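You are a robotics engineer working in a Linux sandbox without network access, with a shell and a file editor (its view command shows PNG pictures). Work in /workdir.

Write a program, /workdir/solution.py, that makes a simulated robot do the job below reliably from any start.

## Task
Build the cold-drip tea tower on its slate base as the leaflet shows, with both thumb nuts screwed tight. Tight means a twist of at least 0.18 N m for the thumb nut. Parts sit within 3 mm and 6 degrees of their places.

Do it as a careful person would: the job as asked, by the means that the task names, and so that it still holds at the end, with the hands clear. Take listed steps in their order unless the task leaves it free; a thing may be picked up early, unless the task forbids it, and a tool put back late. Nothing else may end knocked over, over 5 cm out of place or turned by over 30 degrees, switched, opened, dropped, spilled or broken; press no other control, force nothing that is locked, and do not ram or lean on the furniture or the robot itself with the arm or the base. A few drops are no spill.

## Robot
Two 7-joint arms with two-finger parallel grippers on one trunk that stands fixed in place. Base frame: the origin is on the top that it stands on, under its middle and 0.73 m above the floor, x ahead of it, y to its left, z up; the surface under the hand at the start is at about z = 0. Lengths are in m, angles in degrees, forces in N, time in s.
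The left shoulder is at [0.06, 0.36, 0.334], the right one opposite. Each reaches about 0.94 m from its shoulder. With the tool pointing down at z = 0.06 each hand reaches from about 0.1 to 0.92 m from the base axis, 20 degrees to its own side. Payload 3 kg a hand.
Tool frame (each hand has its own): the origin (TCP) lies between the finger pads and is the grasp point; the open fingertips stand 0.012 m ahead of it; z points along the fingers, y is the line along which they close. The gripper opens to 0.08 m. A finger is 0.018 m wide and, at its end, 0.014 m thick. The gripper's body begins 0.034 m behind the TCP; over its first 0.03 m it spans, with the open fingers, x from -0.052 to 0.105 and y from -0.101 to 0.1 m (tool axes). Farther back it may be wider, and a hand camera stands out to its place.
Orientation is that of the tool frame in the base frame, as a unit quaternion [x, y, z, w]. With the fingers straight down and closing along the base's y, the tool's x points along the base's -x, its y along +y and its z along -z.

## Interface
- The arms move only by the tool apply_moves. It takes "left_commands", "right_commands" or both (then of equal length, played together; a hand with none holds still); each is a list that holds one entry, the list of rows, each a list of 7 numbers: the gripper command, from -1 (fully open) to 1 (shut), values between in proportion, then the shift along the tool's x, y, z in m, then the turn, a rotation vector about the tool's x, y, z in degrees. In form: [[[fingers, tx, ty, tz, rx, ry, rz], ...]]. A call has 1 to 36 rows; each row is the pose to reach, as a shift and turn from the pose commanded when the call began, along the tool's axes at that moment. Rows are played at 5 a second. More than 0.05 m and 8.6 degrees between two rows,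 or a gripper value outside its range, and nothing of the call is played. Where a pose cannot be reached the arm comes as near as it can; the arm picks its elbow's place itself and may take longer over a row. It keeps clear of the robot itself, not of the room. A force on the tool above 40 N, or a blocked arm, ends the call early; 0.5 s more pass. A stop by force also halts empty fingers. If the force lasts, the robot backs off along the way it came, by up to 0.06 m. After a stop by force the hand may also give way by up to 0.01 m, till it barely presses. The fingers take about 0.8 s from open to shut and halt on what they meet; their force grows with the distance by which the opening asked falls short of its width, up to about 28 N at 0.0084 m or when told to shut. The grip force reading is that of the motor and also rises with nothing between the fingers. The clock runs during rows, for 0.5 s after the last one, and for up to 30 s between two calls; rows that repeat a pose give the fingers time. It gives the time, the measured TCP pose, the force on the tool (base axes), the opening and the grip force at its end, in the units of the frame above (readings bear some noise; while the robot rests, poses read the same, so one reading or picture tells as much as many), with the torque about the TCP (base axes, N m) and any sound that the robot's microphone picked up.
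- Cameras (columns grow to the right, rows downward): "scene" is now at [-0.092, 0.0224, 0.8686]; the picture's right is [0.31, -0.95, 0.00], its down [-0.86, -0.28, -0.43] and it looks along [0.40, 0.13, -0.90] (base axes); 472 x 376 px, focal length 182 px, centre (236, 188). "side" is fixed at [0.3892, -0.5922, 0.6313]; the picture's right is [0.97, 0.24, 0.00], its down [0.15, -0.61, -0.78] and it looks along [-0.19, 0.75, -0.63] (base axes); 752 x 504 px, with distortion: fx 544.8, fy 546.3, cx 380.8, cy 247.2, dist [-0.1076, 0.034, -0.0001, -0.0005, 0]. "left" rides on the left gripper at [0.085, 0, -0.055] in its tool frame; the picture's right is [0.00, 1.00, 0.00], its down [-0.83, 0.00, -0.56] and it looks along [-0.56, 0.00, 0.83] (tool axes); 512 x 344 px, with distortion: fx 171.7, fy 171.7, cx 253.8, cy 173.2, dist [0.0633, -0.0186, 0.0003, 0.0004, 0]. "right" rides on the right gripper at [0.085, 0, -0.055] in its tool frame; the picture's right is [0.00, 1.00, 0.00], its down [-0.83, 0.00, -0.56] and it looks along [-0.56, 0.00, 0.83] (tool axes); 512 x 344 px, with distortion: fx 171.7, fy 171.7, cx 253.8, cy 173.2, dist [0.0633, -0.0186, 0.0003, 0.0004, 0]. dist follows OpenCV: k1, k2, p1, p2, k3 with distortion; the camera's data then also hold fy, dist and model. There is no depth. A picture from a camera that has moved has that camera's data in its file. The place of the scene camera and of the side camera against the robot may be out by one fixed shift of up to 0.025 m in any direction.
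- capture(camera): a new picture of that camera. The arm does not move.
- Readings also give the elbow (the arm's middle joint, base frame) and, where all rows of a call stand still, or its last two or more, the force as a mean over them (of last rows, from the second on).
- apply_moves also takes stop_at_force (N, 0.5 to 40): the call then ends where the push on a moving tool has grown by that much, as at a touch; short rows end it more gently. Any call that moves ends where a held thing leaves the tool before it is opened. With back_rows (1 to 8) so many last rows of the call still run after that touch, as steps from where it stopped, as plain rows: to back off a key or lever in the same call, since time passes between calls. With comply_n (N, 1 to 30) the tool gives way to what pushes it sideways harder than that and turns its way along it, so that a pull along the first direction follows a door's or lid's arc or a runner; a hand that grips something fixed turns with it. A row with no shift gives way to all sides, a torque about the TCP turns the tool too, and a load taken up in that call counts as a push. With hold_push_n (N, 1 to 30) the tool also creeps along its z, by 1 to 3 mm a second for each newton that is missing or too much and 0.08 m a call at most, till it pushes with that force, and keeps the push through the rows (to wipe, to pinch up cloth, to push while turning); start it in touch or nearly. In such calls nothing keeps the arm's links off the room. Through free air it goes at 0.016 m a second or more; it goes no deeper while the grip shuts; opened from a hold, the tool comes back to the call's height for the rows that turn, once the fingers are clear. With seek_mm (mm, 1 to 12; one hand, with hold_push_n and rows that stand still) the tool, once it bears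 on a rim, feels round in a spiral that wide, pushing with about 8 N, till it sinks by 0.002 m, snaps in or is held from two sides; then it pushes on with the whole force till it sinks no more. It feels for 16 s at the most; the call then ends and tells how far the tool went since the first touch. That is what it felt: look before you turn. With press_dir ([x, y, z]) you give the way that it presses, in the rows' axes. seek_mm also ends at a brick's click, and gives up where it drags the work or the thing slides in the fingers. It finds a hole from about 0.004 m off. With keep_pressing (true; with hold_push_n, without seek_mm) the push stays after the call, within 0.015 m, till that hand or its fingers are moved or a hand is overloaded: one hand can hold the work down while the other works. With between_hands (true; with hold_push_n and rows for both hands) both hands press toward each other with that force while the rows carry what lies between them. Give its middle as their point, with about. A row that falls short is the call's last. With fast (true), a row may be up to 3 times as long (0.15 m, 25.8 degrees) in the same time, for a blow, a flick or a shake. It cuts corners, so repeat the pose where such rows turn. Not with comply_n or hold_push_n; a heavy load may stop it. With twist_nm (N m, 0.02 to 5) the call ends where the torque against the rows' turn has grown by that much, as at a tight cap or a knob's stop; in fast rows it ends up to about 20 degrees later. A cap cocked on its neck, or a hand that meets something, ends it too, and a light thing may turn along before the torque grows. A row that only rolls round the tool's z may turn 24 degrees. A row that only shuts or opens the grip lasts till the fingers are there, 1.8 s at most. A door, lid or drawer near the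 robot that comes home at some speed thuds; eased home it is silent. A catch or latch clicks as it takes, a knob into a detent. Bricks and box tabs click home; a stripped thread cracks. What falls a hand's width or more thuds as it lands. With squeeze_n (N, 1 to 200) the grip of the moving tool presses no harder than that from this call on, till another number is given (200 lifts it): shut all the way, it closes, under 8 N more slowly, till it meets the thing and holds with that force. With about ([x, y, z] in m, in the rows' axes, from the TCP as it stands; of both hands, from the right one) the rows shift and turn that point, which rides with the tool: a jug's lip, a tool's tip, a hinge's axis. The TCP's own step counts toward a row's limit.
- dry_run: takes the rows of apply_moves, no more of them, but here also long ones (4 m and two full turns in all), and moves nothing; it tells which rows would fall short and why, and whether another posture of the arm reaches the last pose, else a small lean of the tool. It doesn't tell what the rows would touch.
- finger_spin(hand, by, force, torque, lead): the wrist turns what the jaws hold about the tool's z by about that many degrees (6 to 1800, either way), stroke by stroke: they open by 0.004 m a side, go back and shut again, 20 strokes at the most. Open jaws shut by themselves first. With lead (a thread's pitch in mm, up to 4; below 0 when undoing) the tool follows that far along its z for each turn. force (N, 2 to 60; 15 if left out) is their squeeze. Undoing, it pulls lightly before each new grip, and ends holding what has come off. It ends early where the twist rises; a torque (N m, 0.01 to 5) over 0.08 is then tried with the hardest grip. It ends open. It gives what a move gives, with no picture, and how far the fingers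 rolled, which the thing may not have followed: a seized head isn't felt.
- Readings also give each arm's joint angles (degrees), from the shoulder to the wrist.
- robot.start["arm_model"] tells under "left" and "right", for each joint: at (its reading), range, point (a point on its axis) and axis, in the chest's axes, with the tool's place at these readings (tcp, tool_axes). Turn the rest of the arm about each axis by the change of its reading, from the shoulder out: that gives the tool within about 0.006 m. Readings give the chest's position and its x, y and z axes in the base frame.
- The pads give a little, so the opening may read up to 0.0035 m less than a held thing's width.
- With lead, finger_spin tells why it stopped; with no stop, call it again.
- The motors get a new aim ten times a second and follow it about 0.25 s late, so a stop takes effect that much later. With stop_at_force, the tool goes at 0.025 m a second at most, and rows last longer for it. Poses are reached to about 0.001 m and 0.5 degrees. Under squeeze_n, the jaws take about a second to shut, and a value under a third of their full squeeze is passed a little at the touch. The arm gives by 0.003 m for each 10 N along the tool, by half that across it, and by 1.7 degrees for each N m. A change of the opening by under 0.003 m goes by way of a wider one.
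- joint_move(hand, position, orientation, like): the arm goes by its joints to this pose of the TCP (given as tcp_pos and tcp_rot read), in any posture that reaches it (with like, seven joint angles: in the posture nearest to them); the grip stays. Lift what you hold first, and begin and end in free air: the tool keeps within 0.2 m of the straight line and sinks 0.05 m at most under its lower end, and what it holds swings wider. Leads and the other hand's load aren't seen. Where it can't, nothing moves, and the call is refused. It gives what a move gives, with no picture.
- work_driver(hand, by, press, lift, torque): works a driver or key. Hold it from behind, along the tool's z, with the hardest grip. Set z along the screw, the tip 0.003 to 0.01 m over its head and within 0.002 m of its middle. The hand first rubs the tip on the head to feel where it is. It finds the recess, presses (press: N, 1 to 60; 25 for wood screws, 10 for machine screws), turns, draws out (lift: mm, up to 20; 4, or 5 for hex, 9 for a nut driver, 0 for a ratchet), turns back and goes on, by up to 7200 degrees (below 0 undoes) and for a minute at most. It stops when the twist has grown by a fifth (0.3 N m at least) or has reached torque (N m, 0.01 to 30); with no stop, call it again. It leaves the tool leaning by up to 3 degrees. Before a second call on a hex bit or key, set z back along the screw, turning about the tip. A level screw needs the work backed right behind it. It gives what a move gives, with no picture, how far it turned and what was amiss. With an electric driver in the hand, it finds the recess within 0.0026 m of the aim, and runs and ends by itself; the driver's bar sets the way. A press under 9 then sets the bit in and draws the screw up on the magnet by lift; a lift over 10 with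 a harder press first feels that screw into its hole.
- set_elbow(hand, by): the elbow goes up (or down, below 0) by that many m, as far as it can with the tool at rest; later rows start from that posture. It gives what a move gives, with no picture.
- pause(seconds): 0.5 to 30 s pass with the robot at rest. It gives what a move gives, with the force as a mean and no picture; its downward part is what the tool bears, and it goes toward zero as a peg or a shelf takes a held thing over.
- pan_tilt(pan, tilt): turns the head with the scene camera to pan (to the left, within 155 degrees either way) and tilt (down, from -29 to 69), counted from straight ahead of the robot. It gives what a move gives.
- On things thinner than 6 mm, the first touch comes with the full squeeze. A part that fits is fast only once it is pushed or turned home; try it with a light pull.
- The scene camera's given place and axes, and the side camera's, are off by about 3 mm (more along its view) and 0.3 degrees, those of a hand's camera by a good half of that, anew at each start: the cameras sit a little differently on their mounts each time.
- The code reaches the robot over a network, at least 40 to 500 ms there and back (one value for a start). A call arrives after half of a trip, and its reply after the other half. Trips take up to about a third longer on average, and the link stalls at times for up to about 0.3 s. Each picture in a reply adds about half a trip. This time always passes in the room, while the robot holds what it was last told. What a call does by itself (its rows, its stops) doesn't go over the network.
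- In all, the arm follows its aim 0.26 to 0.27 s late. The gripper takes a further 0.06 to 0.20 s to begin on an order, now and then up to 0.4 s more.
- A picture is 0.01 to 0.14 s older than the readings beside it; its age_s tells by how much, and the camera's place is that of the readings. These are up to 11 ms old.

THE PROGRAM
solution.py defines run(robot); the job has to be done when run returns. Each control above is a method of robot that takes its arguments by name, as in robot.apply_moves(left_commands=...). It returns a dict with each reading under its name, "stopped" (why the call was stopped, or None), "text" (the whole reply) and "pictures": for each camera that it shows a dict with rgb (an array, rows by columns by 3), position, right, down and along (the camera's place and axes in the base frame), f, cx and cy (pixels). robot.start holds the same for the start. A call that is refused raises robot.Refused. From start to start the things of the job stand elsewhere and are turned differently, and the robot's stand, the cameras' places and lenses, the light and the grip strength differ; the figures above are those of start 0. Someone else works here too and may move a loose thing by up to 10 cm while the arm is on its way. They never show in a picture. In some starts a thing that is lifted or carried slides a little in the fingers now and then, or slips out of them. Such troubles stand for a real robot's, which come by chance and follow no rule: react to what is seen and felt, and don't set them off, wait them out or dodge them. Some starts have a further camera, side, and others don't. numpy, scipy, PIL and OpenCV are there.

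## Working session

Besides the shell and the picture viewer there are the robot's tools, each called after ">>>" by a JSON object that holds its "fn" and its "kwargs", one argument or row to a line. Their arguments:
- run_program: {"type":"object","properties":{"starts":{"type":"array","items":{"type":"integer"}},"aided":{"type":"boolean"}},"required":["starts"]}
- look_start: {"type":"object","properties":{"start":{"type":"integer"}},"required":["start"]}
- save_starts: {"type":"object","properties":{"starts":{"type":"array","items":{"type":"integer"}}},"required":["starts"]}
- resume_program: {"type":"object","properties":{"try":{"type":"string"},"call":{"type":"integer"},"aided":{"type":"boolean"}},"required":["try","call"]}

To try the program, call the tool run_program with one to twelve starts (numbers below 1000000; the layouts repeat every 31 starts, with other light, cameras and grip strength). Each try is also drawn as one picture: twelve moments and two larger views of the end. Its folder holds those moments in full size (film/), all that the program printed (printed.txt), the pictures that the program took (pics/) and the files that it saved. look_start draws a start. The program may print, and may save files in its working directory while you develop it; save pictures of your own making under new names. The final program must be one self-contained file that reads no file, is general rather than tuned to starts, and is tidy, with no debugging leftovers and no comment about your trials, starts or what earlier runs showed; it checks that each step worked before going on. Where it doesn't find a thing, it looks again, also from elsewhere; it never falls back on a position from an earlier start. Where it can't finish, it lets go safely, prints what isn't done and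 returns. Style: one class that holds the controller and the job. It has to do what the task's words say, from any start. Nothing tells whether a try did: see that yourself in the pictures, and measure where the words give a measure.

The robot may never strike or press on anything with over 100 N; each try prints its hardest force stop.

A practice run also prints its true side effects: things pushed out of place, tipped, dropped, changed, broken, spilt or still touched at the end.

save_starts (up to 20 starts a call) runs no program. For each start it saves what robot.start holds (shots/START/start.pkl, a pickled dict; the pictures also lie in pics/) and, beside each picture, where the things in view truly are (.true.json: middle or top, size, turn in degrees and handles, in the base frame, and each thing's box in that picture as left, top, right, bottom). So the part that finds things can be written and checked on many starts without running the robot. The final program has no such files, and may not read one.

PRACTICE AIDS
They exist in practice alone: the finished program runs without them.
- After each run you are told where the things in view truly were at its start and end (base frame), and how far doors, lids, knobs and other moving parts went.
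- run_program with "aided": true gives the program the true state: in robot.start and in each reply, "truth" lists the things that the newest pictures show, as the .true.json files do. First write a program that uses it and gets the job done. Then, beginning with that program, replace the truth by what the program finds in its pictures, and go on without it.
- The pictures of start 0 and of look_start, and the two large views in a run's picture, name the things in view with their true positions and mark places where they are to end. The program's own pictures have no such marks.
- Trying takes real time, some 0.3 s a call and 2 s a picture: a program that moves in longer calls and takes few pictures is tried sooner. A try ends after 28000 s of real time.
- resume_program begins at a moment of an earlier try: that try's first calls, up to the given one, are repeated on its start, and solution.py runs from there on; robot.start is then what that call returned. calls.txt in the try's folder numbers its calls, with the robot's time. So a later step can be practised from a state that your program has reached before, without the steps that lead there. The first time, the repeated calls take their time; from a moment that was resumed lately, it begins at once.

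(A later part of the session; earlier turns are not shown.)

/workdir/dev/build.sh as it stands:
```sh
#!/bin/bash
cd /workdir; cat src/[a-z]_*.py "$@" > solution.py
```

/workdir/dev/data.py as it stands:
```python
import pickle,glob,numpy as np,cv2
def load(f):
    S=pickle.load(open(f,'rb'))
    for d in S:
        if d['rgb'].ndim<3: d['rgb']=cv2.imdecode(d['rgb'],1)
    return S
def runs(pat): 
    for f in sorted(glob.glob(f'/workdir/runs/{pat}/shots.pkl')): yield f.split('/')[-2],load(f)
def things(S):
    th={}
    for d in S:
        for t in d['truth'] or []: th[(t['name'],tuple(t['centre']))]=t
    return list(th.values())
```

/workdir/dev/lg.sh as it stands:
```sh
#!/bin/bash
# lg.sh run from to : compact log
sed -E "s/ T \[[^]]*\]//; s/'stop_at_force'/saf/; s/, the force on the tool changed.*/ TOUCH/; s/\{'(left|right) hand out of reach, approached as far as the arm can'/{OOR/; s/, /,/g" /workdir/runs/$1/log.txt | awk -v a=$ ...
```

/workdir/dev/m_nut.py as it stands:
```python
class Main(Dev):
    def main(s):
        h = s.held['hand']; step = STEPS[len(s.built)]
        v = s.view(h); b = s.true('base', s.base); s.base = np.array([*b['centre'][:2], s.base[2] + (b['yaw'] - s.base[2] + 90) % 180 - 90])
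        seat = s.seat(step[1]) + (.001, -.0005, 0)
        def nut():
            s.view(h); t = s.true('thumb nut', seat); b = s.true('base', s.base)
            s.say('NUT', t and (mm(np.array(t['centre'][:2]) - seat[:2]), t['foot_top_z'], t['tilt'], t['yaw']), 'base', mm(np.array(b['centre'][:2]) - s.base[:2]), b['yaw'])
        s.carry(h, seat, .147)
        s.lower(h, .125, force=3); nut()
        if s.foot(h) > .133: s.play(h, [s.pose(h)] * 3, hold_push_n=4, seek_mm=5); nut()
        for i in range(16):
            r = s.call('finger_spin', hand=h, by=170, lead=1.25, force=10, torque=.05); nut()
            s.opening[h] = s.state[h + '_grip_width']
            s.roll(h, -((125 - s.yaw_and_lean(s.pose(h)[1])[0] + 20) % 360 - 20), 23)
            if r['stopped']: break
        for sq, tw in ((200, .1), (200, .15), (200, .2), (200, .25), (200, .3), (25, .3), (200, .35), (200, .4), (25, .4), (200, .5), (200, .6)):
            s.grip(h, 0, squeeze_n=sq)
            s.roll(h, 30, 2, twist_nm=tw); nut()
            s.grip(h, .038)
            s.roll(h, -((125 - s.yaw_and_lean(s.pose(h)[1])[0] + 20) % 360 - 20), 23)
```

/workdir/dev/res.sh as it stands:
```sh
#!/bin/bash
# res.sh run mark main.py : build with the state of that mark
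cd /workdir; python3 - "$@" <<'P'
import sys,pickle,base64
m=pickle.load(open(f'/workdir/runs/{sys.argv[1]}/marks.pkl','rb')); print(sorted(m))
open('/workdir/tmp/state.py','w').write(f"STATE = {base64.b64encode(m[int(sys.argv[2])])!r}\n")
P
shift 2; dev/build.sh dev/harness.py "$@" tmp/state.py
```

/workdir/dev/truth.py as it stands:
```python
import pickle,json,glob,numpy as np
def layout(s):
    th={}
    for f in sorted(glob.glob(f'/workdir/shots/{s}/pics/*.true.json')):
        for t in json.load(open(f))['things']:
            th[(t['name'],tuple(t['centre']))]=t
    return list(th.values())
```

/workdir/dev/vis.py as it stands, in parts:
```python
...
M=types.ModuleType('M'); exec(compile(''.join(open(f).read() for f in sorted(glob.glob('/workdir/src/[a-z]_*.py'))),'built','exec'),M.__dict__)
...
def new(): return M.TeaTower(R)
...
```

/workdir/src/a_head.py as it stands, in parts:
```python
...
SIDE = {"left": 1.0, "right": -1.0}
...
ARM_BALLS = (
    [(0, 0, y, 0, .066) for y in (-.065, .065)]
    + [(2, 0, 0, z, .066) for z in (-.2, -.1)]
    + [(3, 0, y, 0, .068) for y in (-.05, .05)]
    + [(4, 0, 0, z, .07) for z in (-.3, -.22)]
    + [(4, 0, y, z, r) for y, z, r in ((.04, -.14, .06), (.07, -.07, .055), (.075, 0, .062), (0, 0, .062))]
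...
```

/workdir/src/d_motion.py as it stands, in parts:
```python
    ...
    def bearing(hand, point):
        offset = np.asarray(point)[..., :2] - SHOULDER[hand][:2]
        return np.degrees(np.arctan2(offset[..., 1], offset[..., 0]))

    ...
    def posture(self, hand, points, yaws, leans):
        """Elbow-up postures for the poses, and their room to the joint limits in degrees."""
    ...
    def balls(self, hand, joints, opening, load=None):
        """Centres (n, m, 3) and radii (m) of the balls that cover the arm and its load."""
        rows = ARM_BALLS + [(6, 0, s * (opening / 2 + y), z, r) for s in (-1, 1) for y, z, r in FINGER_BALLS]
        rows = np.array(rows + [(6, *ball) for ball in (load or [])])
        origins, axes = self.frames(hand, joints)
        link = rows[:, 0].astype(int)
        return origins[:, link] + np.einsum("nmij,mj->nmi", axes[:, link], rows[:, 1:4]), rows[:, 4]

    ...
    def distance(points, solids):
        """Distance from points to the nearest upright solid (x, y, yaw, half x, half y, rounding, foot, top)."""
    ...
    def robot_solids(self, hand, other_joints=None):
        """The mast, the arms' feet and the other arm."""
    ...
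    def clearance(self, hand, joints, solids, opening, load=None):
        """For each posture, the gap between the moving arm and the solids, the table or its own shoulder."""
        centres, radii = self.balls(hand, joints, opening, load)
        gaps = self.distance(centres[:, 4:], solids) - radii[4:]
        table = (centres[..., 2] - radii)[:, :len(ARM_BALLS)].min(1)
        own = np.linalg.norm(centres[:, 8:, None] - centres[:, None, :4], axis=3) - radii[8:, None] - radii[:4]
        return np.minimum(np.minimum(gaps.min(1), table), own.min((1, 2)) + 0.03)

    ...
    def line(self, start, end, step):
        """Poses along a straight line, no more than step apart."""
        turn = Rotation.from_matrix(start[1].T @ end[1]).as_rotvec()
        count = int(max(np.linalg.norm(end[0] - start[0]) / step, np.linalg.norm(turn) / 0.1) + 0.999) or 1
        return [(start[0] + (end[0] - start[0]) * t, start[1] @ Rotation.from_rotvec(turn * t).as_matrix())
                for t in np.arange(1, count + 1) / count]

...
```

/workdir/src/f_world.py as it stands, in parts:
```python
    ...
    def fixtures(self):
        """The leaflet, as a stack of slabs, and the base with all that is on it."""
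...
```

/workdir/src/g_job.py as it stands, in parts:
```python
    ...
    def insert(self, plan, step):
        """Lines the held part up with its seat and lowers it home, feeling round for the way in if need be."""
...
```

>>> {"fn": "resume_program", "kwargs": {
  "try": "014_start28",
  "call": 227,
  "aided": true
}}

```text
start 28: the program ran to its end; ended at 730 s after 78 calls; force stops 0; side effects: none; picture: runs/019_start28/film.png
truly, at the start (base frame, m): slate base middle [0.322, 0.175, 0.07], turned -89.0 degrees; pillar middle [0.192, 0.205, 0.045], turned 147.0 degrees; pillar middle [0.372, 0.348, 0.045], turned -179.0 degrees; yoke middle [0.474, 0.428, 0.007], turned -84.0 degrees; leaf chamber middle [0.36, 0.529, 0.034], turned -55.0 degrees; filter middle [0.129, 0.112, 0.039], turned -97.0 degrees; drip valve middle [0.462, 0.096, 0.02], turned 169.0 degrees; water globe middle [0.22, -0.004, 0.037], turned 59.0 degrees; globe lid middle [0.415, -0.045, 0.014], turned -76.0 degrees; thumb nut middle [0.437, 0.206, 0.011], turned 3.0 degrees; thumb nut middle [0.332, -0.052, 0.011], turned 14.0 degrees; leaflet middle [0.645, 0.165, 0.133], turned -89.0 degrees
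truly, at the end (base frame, m): slate base middle [0.322, 0.174, 0.07], turned -89.0 degrees; carafe middle [0.322, 0.175, 0.06], turned 174.0 degrees; pillar middle [0.323, 0.104, 0.065], turned 103.0 degrees; pillar middle [0.321, 0.243, 0.065], turned 169.0 degrees; yoke middle [0.322, 0.174, 0.117], turned 91.0 degrees; leaf chamber middle [0.36, 0.529, 0.034], turned -55.0 degrees; filter middle [0.129, 0.112, 0.039], turned -97.0 degrees; drip valve middle [0.462, 0.096, 0.02], turned 169.0 degrees; water globe middle [0.22, -0.004, 0.037], turned 59.0 degrees; globe lid middle [0.415, -0.045, 0.014], turned -76.0 degrees; thumb nut middle [0.324, 0.104, 0.137], turned 109.0 degrees; thumb nut middle [0.332, -0.052, 0.011], turned 14.0 degrees; leaflet middle [0.645, 0.165, 0.133], turned -89.0 degrees
built 4 cpu 2
```

```bash
cd /workdir; grep -E "NUT|finger_spin|twist_nm|Err" runs/019_start28/log.txt | sed -E "s/ q \[[^]]*\]//; s/'lead.*0.05\}//; s/, /,/g" | cut -c1-230
```

```text
   5  462.4 NUT ([-0.2,-0.5],[0.131,0.152],0,-33.0) base [0.0,-1.0] -89.0
   6  489.6     r finger_spin {'by': 170, p [323.6,104.3,145.3] [-42.6,0.1] F [0.9,0.0,0.6] T [0.01,0.02,0.02] w 0.0413 0.0  {'fingers rolled': 170.0,'strokes': 5}
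   7  489.6 NUT ([-0.2,-0.5],[0.131,0.152],0,153.0) base [0.0,-1.0] -89.0
   9  513.7     r finger_spin {'by': 170, p [323.9,103.5,144.7] [-44.4,0.1] F [-0.1,0.5,1.5] T [0.03,-0.02,0.03] w 0.0416 0.0  {'fingers rolled': 170.0,'strokes': 4}
  10  513.7 NUT ([-0.2,-0.5],[0.13,0.151],0,-17.0) base [0.0,-1.0] -89.0
  12  554.2     r finger_spin {'by': 170, p [323.7,104.0,143.4] [75.3,-0.3] F [-0.3,0.2,0.4] T [-0.01,-0.01,-0.04] w 0.0413 0.1  {'fingers rolled': 170.0,'strokes': 6}
  13  554.2 NUT ([-0.2,-0.5],[0.13,0.151],0,174.0) base [0.0,-1.0] -89.0
  15  574.0     r finger_spin {'by': 170, p [323.9,103.9,143.3] [74.7,-0.5] F [-0.1,0.3,0.8] T [0.01,0.01,0.01] w 0.0411 0.1  {'fingers rolled': 170.0,'strokes': 3}
  16  574.0 NUT ([-0.2,-0.5],[0.129,0.15],0,1.0) base [0.0,-1.0] -89.0
  18  611.8     r finger_spin {'by': 170, p [323.8,104.7,142.1] [75.2,-0.8] F [-0.4,0.2,0.1] T [0.0,0.0,-0.02] w 0.0418 0.0  {'fingers rolled': 170.0,'strokes': 6}
  19  611.8 NUT ([-0.2,-0.5],[0.128,0.149],0,-169.0) base [0.0,-1.0] -89.0
  21  639.9     r finger_spin {'by': 170, p [323.7,104.0,141.4] [-1.8,-0.5] F [0.7,0.3,-0.2] T [0.03,-0.02,-0.04] w 0.0421 0.0 the twist at the wrist rose to the torque asked for {'fingers rolled': 129.0,'strokes': 5}
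  22  639.9 NUT ([-0.2,-0.5],[0.128,0.149],0,73.0) base [0.0,-1.0] -89.0
  25  646.8     r 16r {'twist_nm': 0.1} p [323.6,104.3,141.0] [94.9,-0.1] F [0.7,0.1,0.6] T [-0.06,0.04,-0.02] w 0.0261 43.8  
  26  646.8 NUT ([-0.2,-0.5],[0.128,0.149],0,43.0) base [0.0,-1.0] -89.0
  30  655.4     r 16r {'twist_nm': 0.15} p [323.7,103.9,141.1] [94.9,0.0] F [0.9,0.2,-0.4] T [0.01,-0.01,-0.02] w 0.0263 44.2  
  31  655.4 NUT ([-0.2,-0.5],[0.128,0.149],0,13.0) base [0.0,-1.0] -89.0
  35  664.6     r 16r {'twist_nm': 0.2} p [323.5,103.8,141.1] [95.1,-0.3] F [-0.1,1.2,0.1] T [-0.04,0.02,0.01] w 0.0264 44.2  
  36  664.6 NUT ([-0.2,-0.5],[0.128,0.149],0,-17.0) base [0.0,-1.0] -89.0
  40  672.6     r 16r {'twist_nm': 0.25} p [323.4,104.8,141.2] [94.8,-0.2] F [-0.6,0.3,-0.3] T [0.0,-0.01,0.0] w 0.0261 43.4  
  41  672.6 NUT ([-0.2,-0.5],[0.128,0.149],0,-47.0) base [0.0,-1.0] -89.0
  45  679.9     r 16r {'twist_nm': 0.3} p [323.8,104.3,141.0] [94.9,-0.2] F [-1.3,1.1,0.2] T [-0.02,0.02,0.03] w 0.0265 44.1  
  46  679.9 NUT ([-0.2,-0.5],[0.128,0.149],0,-76.0) base [0.0,-1.0] -89.0
  50  687.7     r 16r {'twist_nm': 0.3} p [323.8,104.1,140.8] [95.4,-0.1] F [-0.4,0.8,0.3] T [0.03,-0.04,-0.03] w 0.0265 21.8  
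  51  687.7 NUT ([-0.2,-0.5],[0.127,0.148],0,-106.0) base [0.0,-1.0] -89.0
  55  696.5     r 16r {'twist_nm': 0.35} p [323.4,104.7,140.8] [94.9,-0.1] F [0.1,4.1,-3.0] T [0.03,0.01,0.01] w 0.0262 44.2  
  56  696.5 NUT ([-0.2,-0.5],[0.127,0.148],0,-136.0) base [0.0,-1.0] -89.0
  60  705.1     r 16r {'twist_nm': 0.4} p [323.5,104.2,141.7] [94.8,0.0] F [0.4,0.8,0.8] T [-0.01,0.02,0.04] w 0.0262 43.7  
  61  705.1 NUT ([-0.2,-0.5],[0.127,0.148],0,-166.0) base [0.0,-1.0] -89.0
  65  712.7     r 16r {'twist_nm': 0.4} p [323.5,104.1,141.4] [95.1,0.1] F [-0.3,-0.5,-0.8] T [-0.04,0.01,0.03] w 0.0262 21.3  
  66  712.7 NUT ([-0.2,-0.5],[0.127,0.148],0,164.0) base [0.0,-1.0] -89.0
  70  720.1     r 16r {'twist_nm': 0.5} p [323.6,104.3,140.9] [94.9,0.1] F [0.3,-0.4,0.1] T [0.0,0.0,-0.01] w 0.0262 43.9  
  71  720.1 NUT ([-0.2,-0.5],[0.127,0.148],0,135.0) base [0.0,-1.0] -89.0
  75  727.4     r 16r {'twist_nm': 0.6} p [323.6,104.0,141.0] [94.9,0.0] F [-0.9,0.0,0.2] T [-0.08,0.28,-0.01] w 0.0258 44.1  
  76  727.4 NUT ([-0.2,-0.5],[0.127,0.148],0,109.0) base [0.0,-1.0] -89.0
```

```bash
cd /workdir; cat tmp/plan.py; cat > tmp/sweep.py <<'E'
import sys; sys.path.insert(0,'/workdir/dev')
from vis import *; from truth import layout
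for n in range(31):
    th=layout(n); T=new()
    lf=[t for t in th if t['name']=='leaflet'][0]; b=[t for t in th if t['name']=='slate base'][0]
    T.leaflet=np.array([*lf['centre'][:2],(lf['yaw']+180)%180-90]); T.base=np.array([*b['centre'][:2],b['yaw']])
    out=[]
    for along in (-.07,.07):
        seat=T.seat(along)
        for h in M.HANDS:
            yaws=T.bearing(h,seat)-45*M.SIDE[h]+np.arange(140,-141,-10)
            q,room=T.posture(h,np.tile([*seat[:2],.139],(len(yaws),1)),yaws,0*yaws)
            c,r=T.balls(h,q,.04); g=(T.distance(c[:,4:],T.fixtures()[:10])-r[4:]).min(1)
            g2=T.clearance(h,q,T.robot_solids(h)[:19],.04)
            out.append(f"{h[0]} leaf {g.min()*1000:4.0f} self {g2.min()*1000:4.0f} room {room.min():4.0f}")
    print(n,np.round(T.base,2),' | '.join(out))
E
OMP_NUM_THREADS=1 python3 tmp/sweep.py
```

```text
import sys; sys.path.insert(0,'dev')
from vis import *
from truth import layout
def setup(n):
    T=new(); L=layout(n)
    for t in L:
        k=NAME.get(t['name'],t['name']); sp=np.array([*t['centre'][:2],t['yaw']])
        if k=='leaflet': T.leaflet=sp+(0,0,90); T.leaflet[2]=(T.leaflet[2]+90)%180-90
        elif k=='base': T.base=sp
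        else: T.loose.append(dict(kind=k,spot=sp*(1,1,k=='yoke')))
    return T
if __name__=='__main__':
  for n in map(int,sys.argv[1:]):
    T=setup(n); out=[]; t0=time.time()
    for step in M.STEPS:
        ps=[p for p in T.loose if p['kind']==step[0]]
        if not ps: out.append(step[0]+':ABSENT'); T.built.append(step); continue
        part=min(ps,key=lambda p:np.linalg.norm(p['spot'][:2]-T.seat(step[1])[:2])); s=step[0].split()[-1][:4]+':'
        for _ in range(4):
            try: p=T.plan(part,step)
            except RuntimeError as e: s+='FAIL'+str(part['spot']); break
            m=T.stance(p['hand'],step[0],p['hold'],p['lean'],part['spot'],(0,.1),T.surroundings(p['hand'],part))[0]
            s+=f"{p['hand'][0]}{p['lean'] or ''}"+(f"({m:.1f})" if m<1 else '')
            if p['relay'] is None:
                m=T.stance(p['hand'],step[0],p['hold'],p['lean'],T.seat(step[1]),(step[3],T.approach(step)),T.around_seat(p['hand'],part,step))[0]
                s+=(f"[{m:.1f}]" if m<1 else ''); break
            s+='>'; part['spot']=p['relay']
        out.append(s); T.loose=[o for o in T.loose if o is not part]; T.built.append(step)
    print(n,' '.join(out),f'{time.time()-t0:.0f}s',flush=True)
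0 [0.31 0.15 3.  ] l leaf  240 self   18 room  -90 | r leaf  248 self   66 room   24 | l leaf  126 self  152 room   14 | r leaf  126 self  148 room   24
1 [ 0.3   0.11 90.  ] l leaf  150 self  139 room   18 | r leaf  150 self  135 room   24 | l leaf  151 self   93 room    0 | r leaf  152 self   86 room   24
2 [  0.42   0.03 -95.  ] l leaf   77 self  173 room   24 | r leaf   77 self  173 room   24 | l leaf   88 self  173 room   24 | r leaf   88 self  173 room   24
3 [ 0.23  0.1  93.  ] l leaf  226 self   90 room   12 | r leaf  226 self   78 room   23 | l leaf  215 self  -28 room  -90 | r leaf  230 self   37 room   24
4 [   0.24   -0.04 -162.  ] l leaf  192 self  143 room   24 | r leaf  191 self  142 room   21 | l leaf  308 self   50 room   24 | r leaf  308 self   50 room    3
5 [  0.32   0.18 -90.  ] l leaf  164 self   81 room  -90 | r leaf  173 self   61 room   24 | l leaf  173 self  141 room   11 | r leaf  173 self  147 room   24
6 [  0.34  -0.03 -84.  ] l leaf  160 self  173 room   22 | r leaf  160 self  172 room   24 | l leaf  153 self  168 room   24 | r leaf  153 self  156 room   16
7 [  0.32  -0.02 -90.  ] l leaf  159 self  164 room   19 | r leaf  159 self  162 room   24 | l leaf  165 self  169 room   24 | r leaf  165 self  150 room   14
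8 [   0.29    0.03 -178.  ] l leaf  144 self  173 room   24 | r leaf  144 self  173 room   24 | l leaf  266 self   85 room   12 | r leaf  266 self   72 room   22
9 [   0.25    0.01 -110.  ] l leaf  213 self  129 room   10 | r leaf  213 self  123 room   24 | l leaf  250 self   90 room   24 | r leaf  250 self   90 room    9
10 [  0.22   0.08 108.  ] l leaf  207 self   94 room   16 | r leaf  207 self   85 room   19 | l leaf  231 self  -27 room  -90 | r leaf  240 self   33 room   24
11 [  0.32  -0.07 -90.  ] l leaf  175 self  163 room   24 | r leaf  175 self  161 room   24 | l leaf  175 self  153 room   24 | r leaf  175 self  129 room    8
12 [   0.38   -0.01 -178.  ] l leaf   70 self  173 room   24 | r leaf   70 self  173 room   24 | l leaf  192 self  153 room   24 | r leaf  192 self  151 room   23
13 [  0.29   0.2  -84.  ] l leaf  184 self  -28 room  -90 | r leaf  214 self   22 room   24 | l leaf  199 self  121 room    6 | r leaf  199 self  120 room   24
14 [  0.25   0.1  160.  ] l leaf  182 self  153 room   15 | r leaf  182 self  157 room   24 | l leaf  293 self   -9 room  -90 | r leaf  298 self   43 room   24
15 [ 0.32  0.15 93.  ] l leaf  156 self  153 room   15 | r leaf  156 self  166 room   24 | l leaf  147 self   94 room  -90 | r leaf  152 self   70 room   24
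16 [  0.36   0.12 -89.  ] l leaf  151 self  127 room    7 | r leaf  151 self  112 room   24 | l leaf  144 self  173 room   23 | r leaf  144 self  173 room   24
17 [ 0.24  0.09 20.  ] l leaf  309 self   53 room    3 | r leaf  308 self   31 room   24 | l leaf  194 self  131 room    8 | r leaf  194 self  133 room   24
18 [   0.41    0.15 -170.  ] l leaf   48 self  173 room   24 | r leaf   48 self  173 room   24 | l leaf  167 self  138 room   10 | r leaf  167 self  136 room   24
19 [   0.32    0.07 -177.  ] l leaf   73 self  173 room   24 | r leaf   73 self  173 room   24 | l leaf  195 self  111 room    9 | r leaf  195 self  101 room   24
20 [  0.32   0.18 -90.  ] l leaf  148 self   81 room  -90 | r leaf  158 self   61 room   24 | l leaf  166 self  141 room   11 | r leaf  166 self  147 room   24
21 [ 0.24 -0.04 -4.  ] l leaf  304 self   41 room   19 | r leaf  304 self   41 room    8 | l leaf  182 self  148 room   24 | r leaf  182 self  148 room   18
22 [   0.22    0.12 -139.  ] l leaf  192 self   58 room  -90 | r leaf  201 self   76 room   24 | l leaf  294 self   48 room    1 | r leaf  294 self   25 room   24
23 [  0.28  -0.1  125.  ] l leaf  169 self  148 room   24 | r leaf  169 self  121 room    6 | l leaf  239 self   97 room   24 | r leaf  239 self   97 room   12
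24 [ 0.26  0.08 -9.  ] l leaf  298 self   73 room    0 | r leaf  298 self   48 room   24 | l leaf  178 self  161 room   17 | r leaf  178 self  166 room   24
25 [  0.24   0.02 -85.  ] l leaf  255 self   98 room    4 | r leaf  255 self   83 room   24 | l leaf  246 self  100 room   24 | r leaf  246 self  101 room   10
26 [  0.3    0.09 -94.  ] l leaf  197 self  113 room    4 | r leaf  197 self  106 room   24 | l leaf  205 self  141 room   21 | r leaf  205 self  137 room   24
27 [  0.26   0.24 172.  ] l leaf  166 self   96 room    1 | r leaf  166 self   77 room   24 | l leaf  215 self  -28 room  -90 | r leaf  288 self  -26 room   24
28 [  0.32   0.18 -89.  ] l leaf  169 self   60 room  -90 | r leaf  179 self   60 room   24 | l leaf  179 self  143 room   12 | r leaf  179 self  150 room   24
29 [  0.3    0.07 -91.  ] l leaf  195 self  118 room    5 | r leaf  195 self  114 room   24 | l leaf  197 self  144 room   23 | r leaf  198 self  141 room   24
30 [0.24 0.08 6.  ] l leaf  298 self   56 room    2 | r leaf  298 self   32 room   24 | l leaf  177 self  147 room   13 | r leaf  177 self  154 room   24
```

```bash
cd /workdir; sed -i 's/torque=.05/torque=.25/' dev/m_nut.py; dev/res.sh 014_start28 229 dev/m_nut.py
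```

```text
[41, 92, 115, 137, 203, 229]
```

>>> {"fn": "resume_program", "kwargs": {
  "try": "014_start28",
  "call": 227,
  "aided": true
}}

```text
start 28: the program ran to its end; ended at 786 s after 102 calls; force stops 0; side effects: none; picture: runs/020_start28/film.png
truly, at the start (base frame, m): slate base middle [0.322, 0.175, 0.07], turned -89.0 degrees; pillar middle [0.192, 0.205, 0.045], turned 147.0 degrees; pillar middle [0.372, 0.348, 0.045], turned -179.0 degrees; yoke middle [0.474, 0.428, 0.007], turned -84.0 degrees; leaf chamber middle [0.36, 0.529, 0.034], turned -55.0 degrees; filter middle [0.129, 0.112, 0.039], turned -97.0 degrees; drip valve middle [0.462, 0.096, 0.02], turned 169.0 degrees; water globe middle [0.22, -0.004, 0.037], turned 59.0 degrees; globe lid middle [0.415, -0.045, 0.014], turned -76.0 degrees; thumb nut middle [0.437, 0.206, 0.011], turned 3.0 degrees; thumb nut middle [0.332, -0.052, 0.011], turned 14.0 degrees; leaflet middle [0.645, 0.165, 0.133], turned -89.0 degrees
truly, at the end (base frame, m): slate base middle [0.321, 0.173, 0.07], turned -90.0 degrees; carafe middle [0.321, 0.174, 0.06], turned 174.0 degrees; pillar middle [0.321, 0.102, 0.065], turned 102.0 degrees; pillar middle [0.321, 0.242, 0.065], turned 168.0 degrees; yoke middle [0.322, 0.173, 0.117], turned 90.0 degrees; leaf chamber middle [0.36, 0.529, 0.034], turned -55.0 degrees; filter middle [0.129, 0.112, 0.039], turned -97.0 degrees; drip valve middle [0.462, 0.096, 0.02], turned 169.0 degrees; water globe middle [0.22, -0.004, 0.037], turned 59.0 degrees; globe lid middle [0.415, -0.045, 0.014], turned -76.0 degrees; thumb nut middle [0.322, 0.103, 0.134], turned -58.0 degrees; thumb nut middle [0.332, -0.052, 0.011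], turned 14.0 degrees; leaflet middle [0.645, 0.165, 0.133], turned -89.0 degrees
built 4 cpu 3
```

```bash
cd /workdir; grep -E "NUT|finger_spin|twist_nm|Err" runs/020_start28/log.txt | sed -E "s/ q \[[^]]*\]//; s/'lead.*0.25\}//; s/, /,/g" | cut -c1-230
```

```text
   5  462.4 NUT ([-0.2,-0.5],[0.131,0.152],0,-32.0) base [0.0,-1.0] -89.0
   6  470.8     r finger_spin {'by': 170, p [323.9,104.3,145.7] [-44.9,-0.0] F [0.0,0.2,0.5] T [0.02,-0.02,-0.06] w 0.0417 0.1  {'fingers rolled': 170.0,'strokes': 2}
   7  470.8 NUT ([-0.2,-0.5],[0.131,0.152],0,157.0) base [0.0,-1.0] -89.0
   9  482.4     r finger_spin {'by': 170, p [323.9,104.2,145.4] [-45.0,-0.1] F [1.1,0.1,0.4] T [0.0,0.02,0.06] w 0.0415 0.0  {'fingers rolled': 170.0,'strokes': 2}
  10  482.4 NUT ([-0.2,-0.5],[0.13,0.151],0,-13.0) base [0.0,-1.0] -89.0
  12  502.7     r finger_spin {'by': 170, p [324.0,104.2,144.2] [74.8,-0.0] F [0.0,-0.5,-0.2] T [-0.01,0.01,0.02] w 0.0411 0.0  {'fingers rolled': 170.0,'strokes': 3}
  13  502.7 NUT ([-0.2,-0.5],[0.13,0.151],0,180.0) base [0.0,-1.0] -89.0
  15  522.0     r finger_spin {'by': 170, p [324.0,104.2,143.5] [74.6,0.2] F [0.1,-0.5,0.6] T [0.03,0.0,0.02] w 0.0417 0.1  {'fingers rolled': 170.0,'strokes': 3}
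  16  522.0 NUT ([-0.2,-0.5],[0.129,0.15],0,9.0) base [0.0,-1.0] -89.0
  18  541.2     r finger_spin {'by': 170, p [324.0,104.2,143.1] [74.4,0.2] F [0.5,-0.2,0.3] T [0.0,0.0,-0.03] w 0.0417 0.1  {'fingers rolled': 170.0,'strokes': 3}
  19  541.2 NUT ([-0.2,-0.5],[0.129,0.15],0,-161.0) base [0.0,-1.0] -89.0
  21  560.5     r finger_spin {'by': 170, p [324.0,104.0,142.7] [74.9,-0.0] F [0.1,0.7,0.0] T [0.0,0.01,-0.01] w 0.0409 0.1  {'fingers rolled': 170.0,'strokes': 3}
  22  560.5 NUT ([-0.2,-0.5],[0.128,0.149],0,30.0) base [0.0,-1.0] -89.0
  24  579.5     r finger_spin {'by': 170, p [323.9,104.2,141.7] [74.8,-0.0] F [-0.2,-0.8,0.0] T [-0.01,-0.02,-0.01] w 0.0416 0.0  {'fingers rolled': 170.0,'strokes': 3}
  25  579.5 NUT ([-0.2,-0.5],[0.127,0.148],0,-140.0) base [0.0,-1.0] -89.0
  27  598.8     r finger_spin {'by': 170, p [323.9,104.0,141.0] [74.7,-0.1] F [-0.1,-0.2,-0.4] T [-0.01,0.0,0.02] w 0.0416 0.0  {'fingers rolled': 170.0,'strokes': 3}
  28  598.8 NUT ([-0.2,-0.5],[0.127,0.148],0,51.0) base [0.0,-1.0] -89.0
  30  617.9     r finger_spin {'by': 170, p [323.6,104.5,140.1] [74.7,-0.2] F [-0.2,0.8,-0.1] T [0.03,0.0,0.0] w 0.0412 0.0  {'fingers rolled': 170.0,'strokes': 3}
  31  617.9 NUT ([-0.2,-0.5],[0.126,0.147],0,-120.0) base [0.0,-1.0] -89.0
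  33  637.2     r finger_spin {'by': 170, p [323.7,104.0,139.3] [75.0,0.3] F [-1.1,0.1,0.2] T [-0.01,0.02,-0.02] w 0.0417 0.0  {'fingers rolled': 170.0,'strokes': 3}
  34  637.2 NUT ([-0.2,-0.5],[0.126,0.147],0,69.0) base [0.0,-1.0] -89.0
  36  656.3     r finger_spin {'by': 170, p [323.6,103.2,138.4] [74.5,0.2] F [-0.5,-0.4,0.6] T [0.0,-0.03,0.01] w 0.0416 0.0  {'fingers rolled': 170.0,'strokes': 3}
  37  656.3 NUT ([-0.2,-0.5],[0.125,0.146],0,-96.0) base [0.0,-1.0] -89.0
  39  675.4     r finger_spin {'by': 170, p [323.4,103.4,137.9] [74.8,0.0] F [-0.9,0.7,-0.3] T [0.0,0.0,0.02] w 0.0413 0.0  {'fingers rolled': 170.0,'strokes': 3}
  40  675.4 NUT ([-1.2,-0.5],[0.124,0.145],0,90.0) base [0.0,-1.0] -89.0
  42  694.1     r finger_spin {'by': 170, p [322.9,102.3,137.0] [74.7,0.4] F [-0.9,0.8,0.1] T [0.0,-0.01,0.04] w 0.0418 0.0  {'fingers rolled': 170.0,'strokes': 3}
  43  694.1 NUT ([-1.2,-0.5],[0.124,0.145],0,-43.0) base [0.0,-1.0] -89.0
  45  713.0     r finger_spin {'by': 170, p [322.7,103.2,137.8] [29.1,0.9] F [0.7,-0.4,-0.1] T [-0.01,-0.03,-0.01] w 0.0407 0.1 the twist at the wrist rose to the torque asked for {'fingers rolled': 86.0,'strokes': 3}
  46  713.0 NUT ([-2.2,-1.5],[0.124,0.145],0,-46.0) base [-1.0,-2.0] -89.0
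  49  718.1     r 16r {'twist_nm': 0.1} p [322.3,102.9,137.8] [120.3,-0.3] F [-0.9,-1.2,2.2] T [-0.03,0.01,-0.1] w 0.0259 43.9 stopped in row 4 (right hand): the torque grew by the amount asked; the commanded pose is now t 
  50  718.1 NUT ([-2.2,-1.5],[0.124,0.145],0,-46.0) base [-1.0,-2.0] -89.0
  54  722.7     r 16r {'twist_nm': 0.15} p [322.4,102.2,137.6] [119.9,-0.4] F [-0.5,1.0,-0.4] T [0.09,-0.03,-0.07] w 0.0258 44.0 stopped in row 5 (right hand): the torque grew by the amount asked; the commanded pose is now t 
  55  722.7 NUT ([-2.2,-1.5],[0.124,0.145],0,-45.0) base [-1.0,-2.0] -89.0
  59  728.1     r 16r {'twist_nm': 0.2} p [322.3,102.3,137.6] [119.6,-0.6] F [1.0,1.4,0.6] T [0.01,-0.08,-0.1] w 0.0256 43.9 stopped in row 5 (right hand): the torque grew by the amount asked; the commanded pose is now t 
  60  728.1 NUT ([-2.2,-1.5],[0.124,0.145],0,-46.0) base [-1.0,-2.0] -90.0
  64  733.6     r 16r {'twist_nm': 0.25} p [322.2,102.2,137.6] [118.7,-0.6] F [0.1,0.4,-0.2] T [0.07,0.02,-0.18] w 0.0257 44.2 stopped in row 5 (right hand): the torque grew by the amount asked; the commanded pose is now t 
  65  733.6 NUT ([-2.2,-1.5],[0.124,0.145],0,-46.0) base [-1.0,-2.0] -90.0
  69  739.3     r 16r {'twist_nm': 0.3} p [322.1,102.3,137.7] [116.2,-0.6] F [0.5,-0.4,-0.2] T [-0.08,-0.07,-0.13] w 0.0258 43.9 stopped in row 6 (right hand): the torque grew by the amount asked; the commanded pose is now t 
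  70  739.3 NUT ([-2.2,-1.5],[0.124,0.145],0,-48.0) base [-1.0,-2.0] -90.0
  74  745.6     r 16r {'twist_nm': 0.3} p [322.1,102.2,137.5] [115.2,-0.6] F [-0.8,1.0,-0.1] T [-0.03,0.0,-0.15] w 0.0257 24.1 stopped in row 7 (right hand): the torque grew by the amount asked; the commanded pose is now t 
  75  745.6 NUT ([-2.2,-1.5],[0.124,0.145],0,-50.0) base [-1.0,-2.0] -90.0
  79  751.3     r 16r {'twist_nm': 0.35} p [322.1,102.1,137.3] [114.1,-0.6] F [0.5,-0.3,0.2] T [-0.14,-0.02,-0.03] w 0.0258 43.8 stopped in row 7 (right hand): the torque grew by the amount asked; the commanded pose is now t 
  80  751.3 NUT ([-2.2,-1.5],[0.124,0.145],0,-50.0) base [-1.0,-2.0] -90.0
  84  757.5     r 16r {'twist_nm': 0.4} p [321.9,102.3,137.3] [112.2,-0.6] F [-0.2,-0.2,0.5] T [0.03,0.06,-0.04] w 0.0257 43.7 stopped in row 8 (right hand): the torque grew by the amount asked; the commanded pose is now t 
  85  757.5 NUT ([-2.2,-1.5],[0.124,0.145],0,-52.0) base [-1.0,-2.0] -90.0
  89  766.5     r 16r {'twist_nm': 0.4} p [321.9,102.5,137.3] [95.1,-0.5] F [0.3,-0.4,0.7] T [0.04,-0.05,0.11] w 0.0266 25.9  
  90  766.5 NUT ([-2.2,-1.5],[0.124,0.145],0,-53.0) base [-1.0,-2.0] -90.0
  94  774.0     r 16r {'twist_nm': 0.5} p [321.8,102.7,137.3] [108.6,-0.4] F [-0.2,0.0,0.1] T [0.03,0.11,-0.02] w 0.026 44.0 stopped in row 10 (right hand): the torque grew by the amount asked; the commanded pose is now  
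  95  774.0 NUT ([-2.2,-1.5],[0.124,0.145],0,-55.0) base [-1.0,-2.0] -90.0
  99  783.4     r 16r {'twist_nm': 0.6} p [321.6,103.5,137.4] [95.3,-0.3] F [1.8,1.7,-0.4] T [-0.04,-0.09,0.25] w 0.0266 43.9  
 100  783.4 NUT ([-2.2,-1.5],[0.124,0.145],0,-58.0) base [-1.0,-2.0] -90.0
```

```bash
cd /workdir; W=250 dev/lg.sh 014_start4 395 99999 | tail -42 | cut -c1-220
```

```text
 407  838.4 PLACED thumb nut [0.1,0.1] [0.128,0.149] tilt 0 yaw -85.0 -166.0
 407  838.4 MARK ===== ('leaf chamber',0,0.124,0.104)
 407  838.4 PLAN right lean 15 yaws 340.0 30.0 relay None at [318.2,355.6]
 408  847.5     r 35r  p [318.3,356.0,157.8] [-20.0,15.1] F [0.0,-0.1,-0.7] w 0.0699 0.0 q [60,52,11,67,7,63,84]  {'stops so far': '1,the hardest at 40 N'}
 409  847.5 SEEN leaf chamber 0.012 0.5385 0.8243
 409  847.5 FIND leaf chamber True moved [0.8,-3.2] err [0.1,0.4] z [0.0,0.068] tilt 0
 410  850.2     r 5r  p [318.7,352.0,87.5] [-19.9,15.1] F [-0.2,1.1,-0.2] w 0.0699 0.2 q [60,57,11,68,7,57,82]  {'stops so far': '1,the hardest at 40 N'}
 411  850.2 SEEN leaf chamber 0.012 0.0 0.0348
 411  850.2 SEEN leaf chamber 0.13 0.6091 0.6597
 411  850.2 FIND leaf chamber True moved [3.0,91.9] err [1.1,-0.7] z [0.0,0.068] tilt 0
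 412  852.9     r 5r  p [318.6,351.9,157.7] [-20.0,15.0] F [-0.4,0.2,0.3] w 0.0699 0.0 q [60,51,11,69,7,62,83]  {'stops so far': '1,the hardest at 40 N'}
 412  852.9 PLAN left lean 25 yaws 20.0 330.0 relay None at [322.1,444.3]
 413  861.1     r 36r  p [692.3,-171.2,318.4] [-45.9,10.6] F [0.1,-1.2,0.9] w 0.0699 0.2 q [18,24,-5,87,12,75,56] stopped in row 31 (right hand): the arm was blocked (hand on something outside); the commanded  {'the righ
 413  861.1 EXC Traceback (most recent call last):
  File "solution.py",line 1215,in run
    try: s.main()
         ~~~~~~^^
  File "solution.py",line 1210,in main
    def main(s): s.build()
                 ~~~~~~~^^
  File "solution.py",line 1145,in build
    self.add(step)
    ~~~~~~~~^^^^^^
  File "solution.py",line 1193,in add
    s.mark(f'===== {step}'); super().add(step)
                             ~~~~~~~~~~~^^^^^^
  File "solution.py",line 1075,in add
    if not self.pick(part,plan):
           ~~~~~~~~~^^^^^^^^^^^^
  File "solution.py",line 912,in pick
    self.use(hand)
    ~~~~~~~~^^^^^^
  File "solution.py",line 661,in use
    self.park(HANDS[hand == "left"])
    ~~~~~~~~~^^^^^^^^^^^^^^^^^^^^^^^
  File "solution.py",line 658,in park
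    self.travel(hand,point,yaw)
    ~~~~~~~~~~~^^^^^^^^^^^^^^^^^^
  File "solution.py",line 649,in travel
    raise RuntimeError(f"the {hand} hand was held up: {stopped}")
RuntimeError: the right hand was held up: stopped in row 31 (right hand): the arm was blocked (hand on something outside); the commanded pose is now the measured one
```

```bash
cd /workdir; cat > dev/moves.py <<'E'
"""when did things move, other than in the hand?"""
import sys; sys.path.insert(0,'/workdir/dev')
import pickle,glob,numpy as np
for f in sorted(sum((glob.glob(f'/workdir/runs/{p}/shots.pkl') for p in sys.argv[1:]),[])):
    S=pickle.load(open(f,'rb')); last={}; print('==',f.split('/')[-2])
    for i,d in enumerate(S):
        held=d['belief']['held']
        for t in d['truth'] or []:
            c=np.array(t['centre']); name=t['name']; L=last.setdefault(name,[])
            if held and held['part']['kind'] in name and np.linalg.norm(c-d[held['hand']+'_pose'][0])<.07: continue
            if t['foot_top_z'][0]>.015: continue
            near=[k for k,(p,*_) in enumerate(L) if np.linalg.norm(p-c)<.006]
            if near: L[near[0]]=(c,i,t['yaw']); continue
            if len(L)>=(2 if name in('pillar','thumb nut') else 1):
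                k=int(np.argmin([np.linalg.norm(p-c) for p,*_ in L])); p,j,y=L[k]
                print(f"  {name}: {p[:2]} (pic {j}) -> {c[:2]} (pic {i} {d['tag']} step {d['step']} n {d['n']}) d={np.linalg.norm(p-c)*1000:.0f} yaw {y}->{t['yaw']} tilt {t['tilt']} z {t['foot_top_z']}"); L[k]=(c,i,t['yaw'])
            else: L.append((c,i,t['yaw']))
E
python3 dev/moves.py '013*' '014*' '012*' '011*' '010*'
```

```text
== 010_start4
== 011_start11
== 012_start0
== 013_start0
== 013_start11
== 013_start28
== 013_start4
== 014_start0
== 014_start11
== 014_start28
  carafe: [0.089 0.535] (pic 14) -> [ 0.42 -0.2 ] (pic 16 pick step 0 n 69) d=806 yaw 5.0->154.0 tilt 0 z [0.0, 0.08]
  carafe: [ 0.42 -0.2 ] (pic 16) -> [ 0.387 -0.156] (pic 17 pick step 0 n 73) d=55 yaw 154.0->153.0 tilt 0 z [0.0, 0.08]
== 014_start4
  thumb nut: [0.429 0.059] (pic 42) -> [ 0.067 -0.014] (pic 45 add step 5 n 268) d=369 yaw -24.0->-85.0 tilt 180 z [0.0, 0.021]
  slate base: [ 0.235 -0.043] (pic 50) -> [ 0.251 -0.038] (pic 51 add step 6 n 407) d=17 yaw -162.0->-166.0 tilt 0 z [0.0, 0.139]
  leaf chamber: [0.319 0.352] (pic 52) -> [0.321 0.445] (pic 53 pick step 6 n 411) d=93 yaw 97.0->98.0 tilt 0 z [0.0, 0.068]
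```

```bash
cd /workdir; grep -E "^ 413" runs/014_start4/log.txt | head -1 | cut -c100-900; ls runs/014_start4/film; python3 - <<'E'
import cv2,glob,numpy as np
f=sorted(glob.glob('/workdir/runs/014_start4/film/*'))
print([ (x.split('/')[-1],cv2.imread(x).shape) for x in f[-4:]])
E
```

```text
] w 0.0699 0.2 q [18, 24, -5, 87, 12, 75, 56] stopped in row 31 (right hand): the arm was blocked (hand on something outside); the commanded  {'the right wrist leant on something, up to 46 N': '', 'stops so far': '2, the hardest at 40 N'}
00_0s.png
01_33s.png
02_84s.png
03_112s.png
04_148s.png
05_196s.png
06_271s.png
07_348s.png
08_433s.png
09_543s.png
10_708s.png
11_861s.png
[('08_433s.png', (400, 640, 3)), ('09_543s.png', (400, 640, 3)), ('10_708s.png', (400, 640, 3)), ('11_861s.png', (400, 640, 3))]
```

View /workdir/runs/014_start4/film.png

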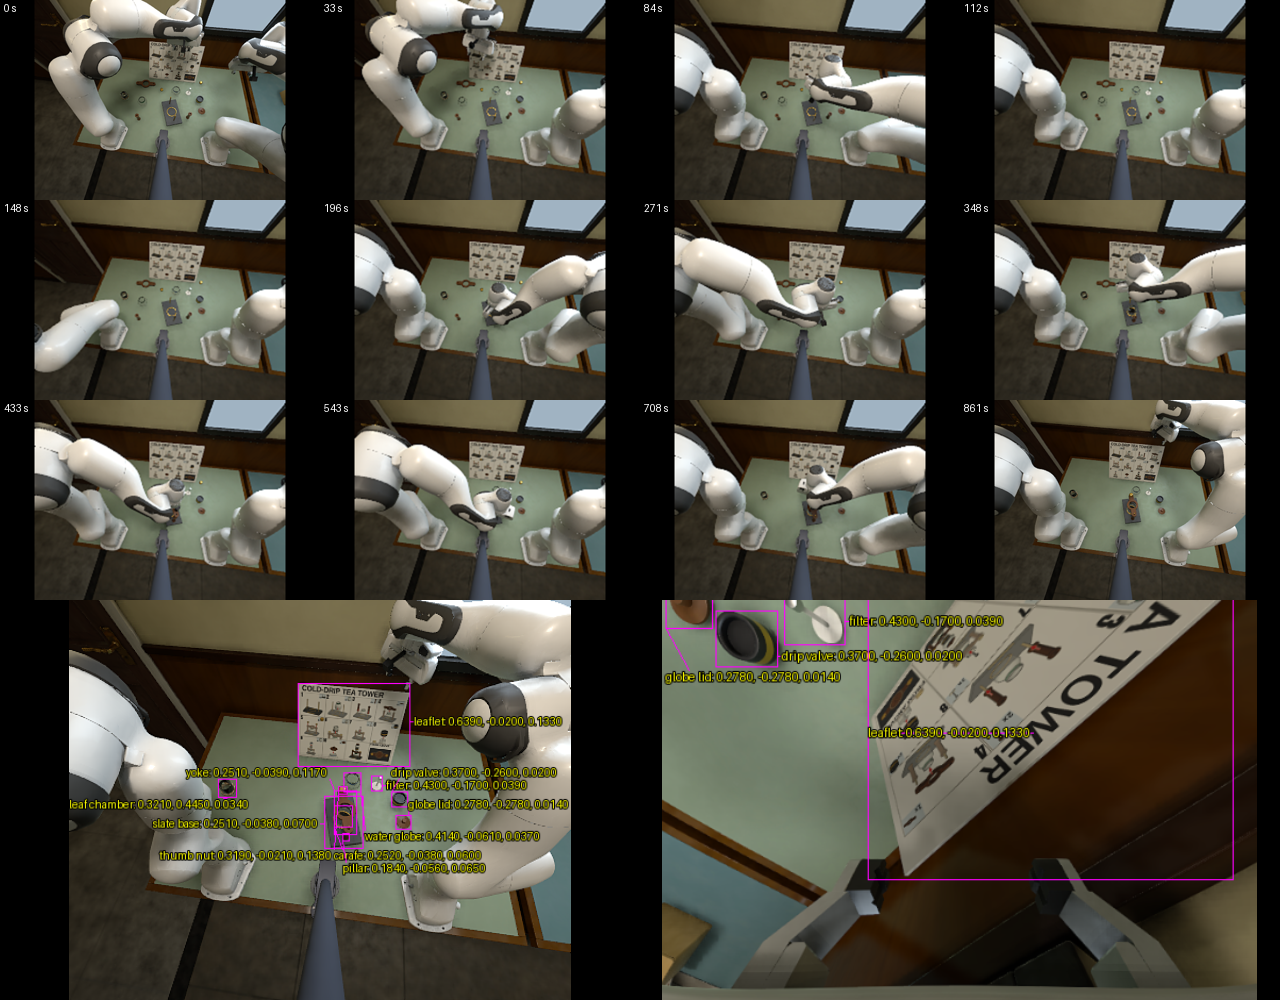

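```bash
cd /workdir; python3 - <<'E'
import sys; sys.path.insert(0,'/workdir/dev')
from vis import *; from truth import layout
T=new(); c,r=T.balls('right',np.radians([[18,24,-5,87,12,75,56]]),.07)
i=np.argsort(-(c[0,:,0]+r))[:5]; print([(M.ARM_BALLS[k] if k<len(M.ARM_BALLS) else 'f',np.round(c[0,k],3),round(c[0,k,0]+r[k],3)) for k in i])
print([ [ (t['centre'][:2],t['yaw'],t['size']) for t in layout(n) if t['name']=='leaflet'][0] for n in range(31)])
print(max(t['centre'][0]-[l for l in layout(n) if l['name']=='leaflet'][0]['centre'][0] for n in range(31) for t in layout(n) if t['name']!='leaflet'))
E
```

```text
[((6, 0, 0.07, -0.138, 0.034), array([ 0.76, -0.14,  0.45]), np.float64(0.796)), ((6, 0, np.float64(0.075), -0.098, 0.032), array([ 0.76, -0.13,  0.41]), np.float64(0.792)), ((6, 0, np.float64(0.08), -0.07, 0.025), array([ 0.76, -0.13,  0.39]), np.float64(0.785)), ((6, -0.011, np.float64(0.092), -0.044, 0.01), array([ 0.77, -0.12,  0.36]), np.float64(0.783)), ((5, -0.088, 0, -0.01, 0.058), array([ 0.72, -0.2 ,  0.53]), np.float64(0.779))]
[([0.645, 0.164], -92.0, [0.42, 0.193, 0.265]), ([0.587, 0.11], -91.0, [0.42, 0.193, 0.265]), ([0.627, 0.123], -90.0, [0.42, 0.193, 0.265]), ([0.607, 0.062], -89.0, [0.42, 0.193, 0.265]), ([0.639, -0.02], -90.0, [0.42, 0.193, 0.265]), ([0.641, 0.144], -90.0, [0.42, 0.193, 0.265]), ([0.64, -0.01], -87.0, [0.42, 0.193, 0.265]), ([0.631, -0.064], -87.0, [0.42, 0.193, 0.265]), ([0.645, 0.081], -89.0, [0.42, 0.193, 0.265]), ([0.636, -0.022], -92.0, [0.42, 0.193, 0.265]), ([0.594, -0.062], -88.0, [0.42, 0.193, 0.265]), ([0.643, -0.094], -90.0, [0.42, 0.193, 0.265]), ([0.651, 0.015], -90.0, [0.42, 0.193, 0.265]), ([0.644, 0.187], -91.0, [0.42, 0.193, 0.265]), ([0.643, 0.107], -91.0, [0.42, 0.193, 0.265]), ([0.608, 0.268], -85.0, [0.42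, 0.193, 0.265]), ([0.64, 0.055], -92.0, [0.42, 0.193, 0.265]), ([0.643, 0.082], -91.0, [0.42, 0.193, 0.265]), ([0.649, 0.173], -91.0, [0.42, 0.193, 0.265]), ([0.597, 0.055], -89.0, [0.42, 0.193, 0.265]), ([0.626, 0.218], -86.0, [0.42, 0.193, 0.265]), ([0.633, 0.0], -89.0, [0.42, 0.193, 0.265]), ([0.616, 0.148], -89.0, [0.42, 0.193, 0.265]), ([0.633, -0.029], -90.0, [0.42, 0.193, 0.265]), ([0.649, 0.063], -89.0, [0.42, 0.193, 0.265]), ([0.642, 0.08], -89.0, [0.42, 0.193, 0.265]), ([0.652, 0.084], -90.0, [0.42, 0.193, 0.265]), ([0.64, 0.19], -93.0, [0.42, 0.193, 0.265]), ([0.645, 0.165], -89.0, [0.42, 0.193, 0.265]), ([0.647, 0.085], -90.0, [0.42, 0.193, 0.265]), ([0.632, 0.11], -90.0, [0.42, 0.193, 0.265])]
-0.04600000000000004
```

```bash
cd /workdir; python3 - <<'E'
import pickle,numpy as np,cv2
ims=[]
for n in (0,4,15,27):
    s=pickle.load(open(f'/workdir/shots/{n}/start.pkl','rb')); p=s['pictures']['scene']; im=cv2.resize((255*(p['rgb'][:,:,::-1]/255)**.55).astype(np.uint8),None,fx=1.4,fy=1.4)
    A=np.array([p['right'],p['down'],p['along']])
    def px(q):
        l=A@(np.array(q)-p['position']); return (int(1.4*(p['f']*l[0]/l[2]+p['cx'])),int(1.4*(p['f']*l[1]/l[2]+p['cy'])))
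    for y in (.8,1.0,1.2,1.4,-1.0,-1.2):
        cv2.line(im,px((-.5,y,-.73)),px((.8,y,-.73)),(0,255,255),1); cv2.putText(im,str(y),px((0,y,-.73)),0,.4,(0,0,255))
    ims.append(im)
cv2.imwrite('/workdir/tmp/a.png',np.vstack([np.hstack(ims[:2]),np.hstack(ims[2:])]))
E
```

```text
(no output)
```

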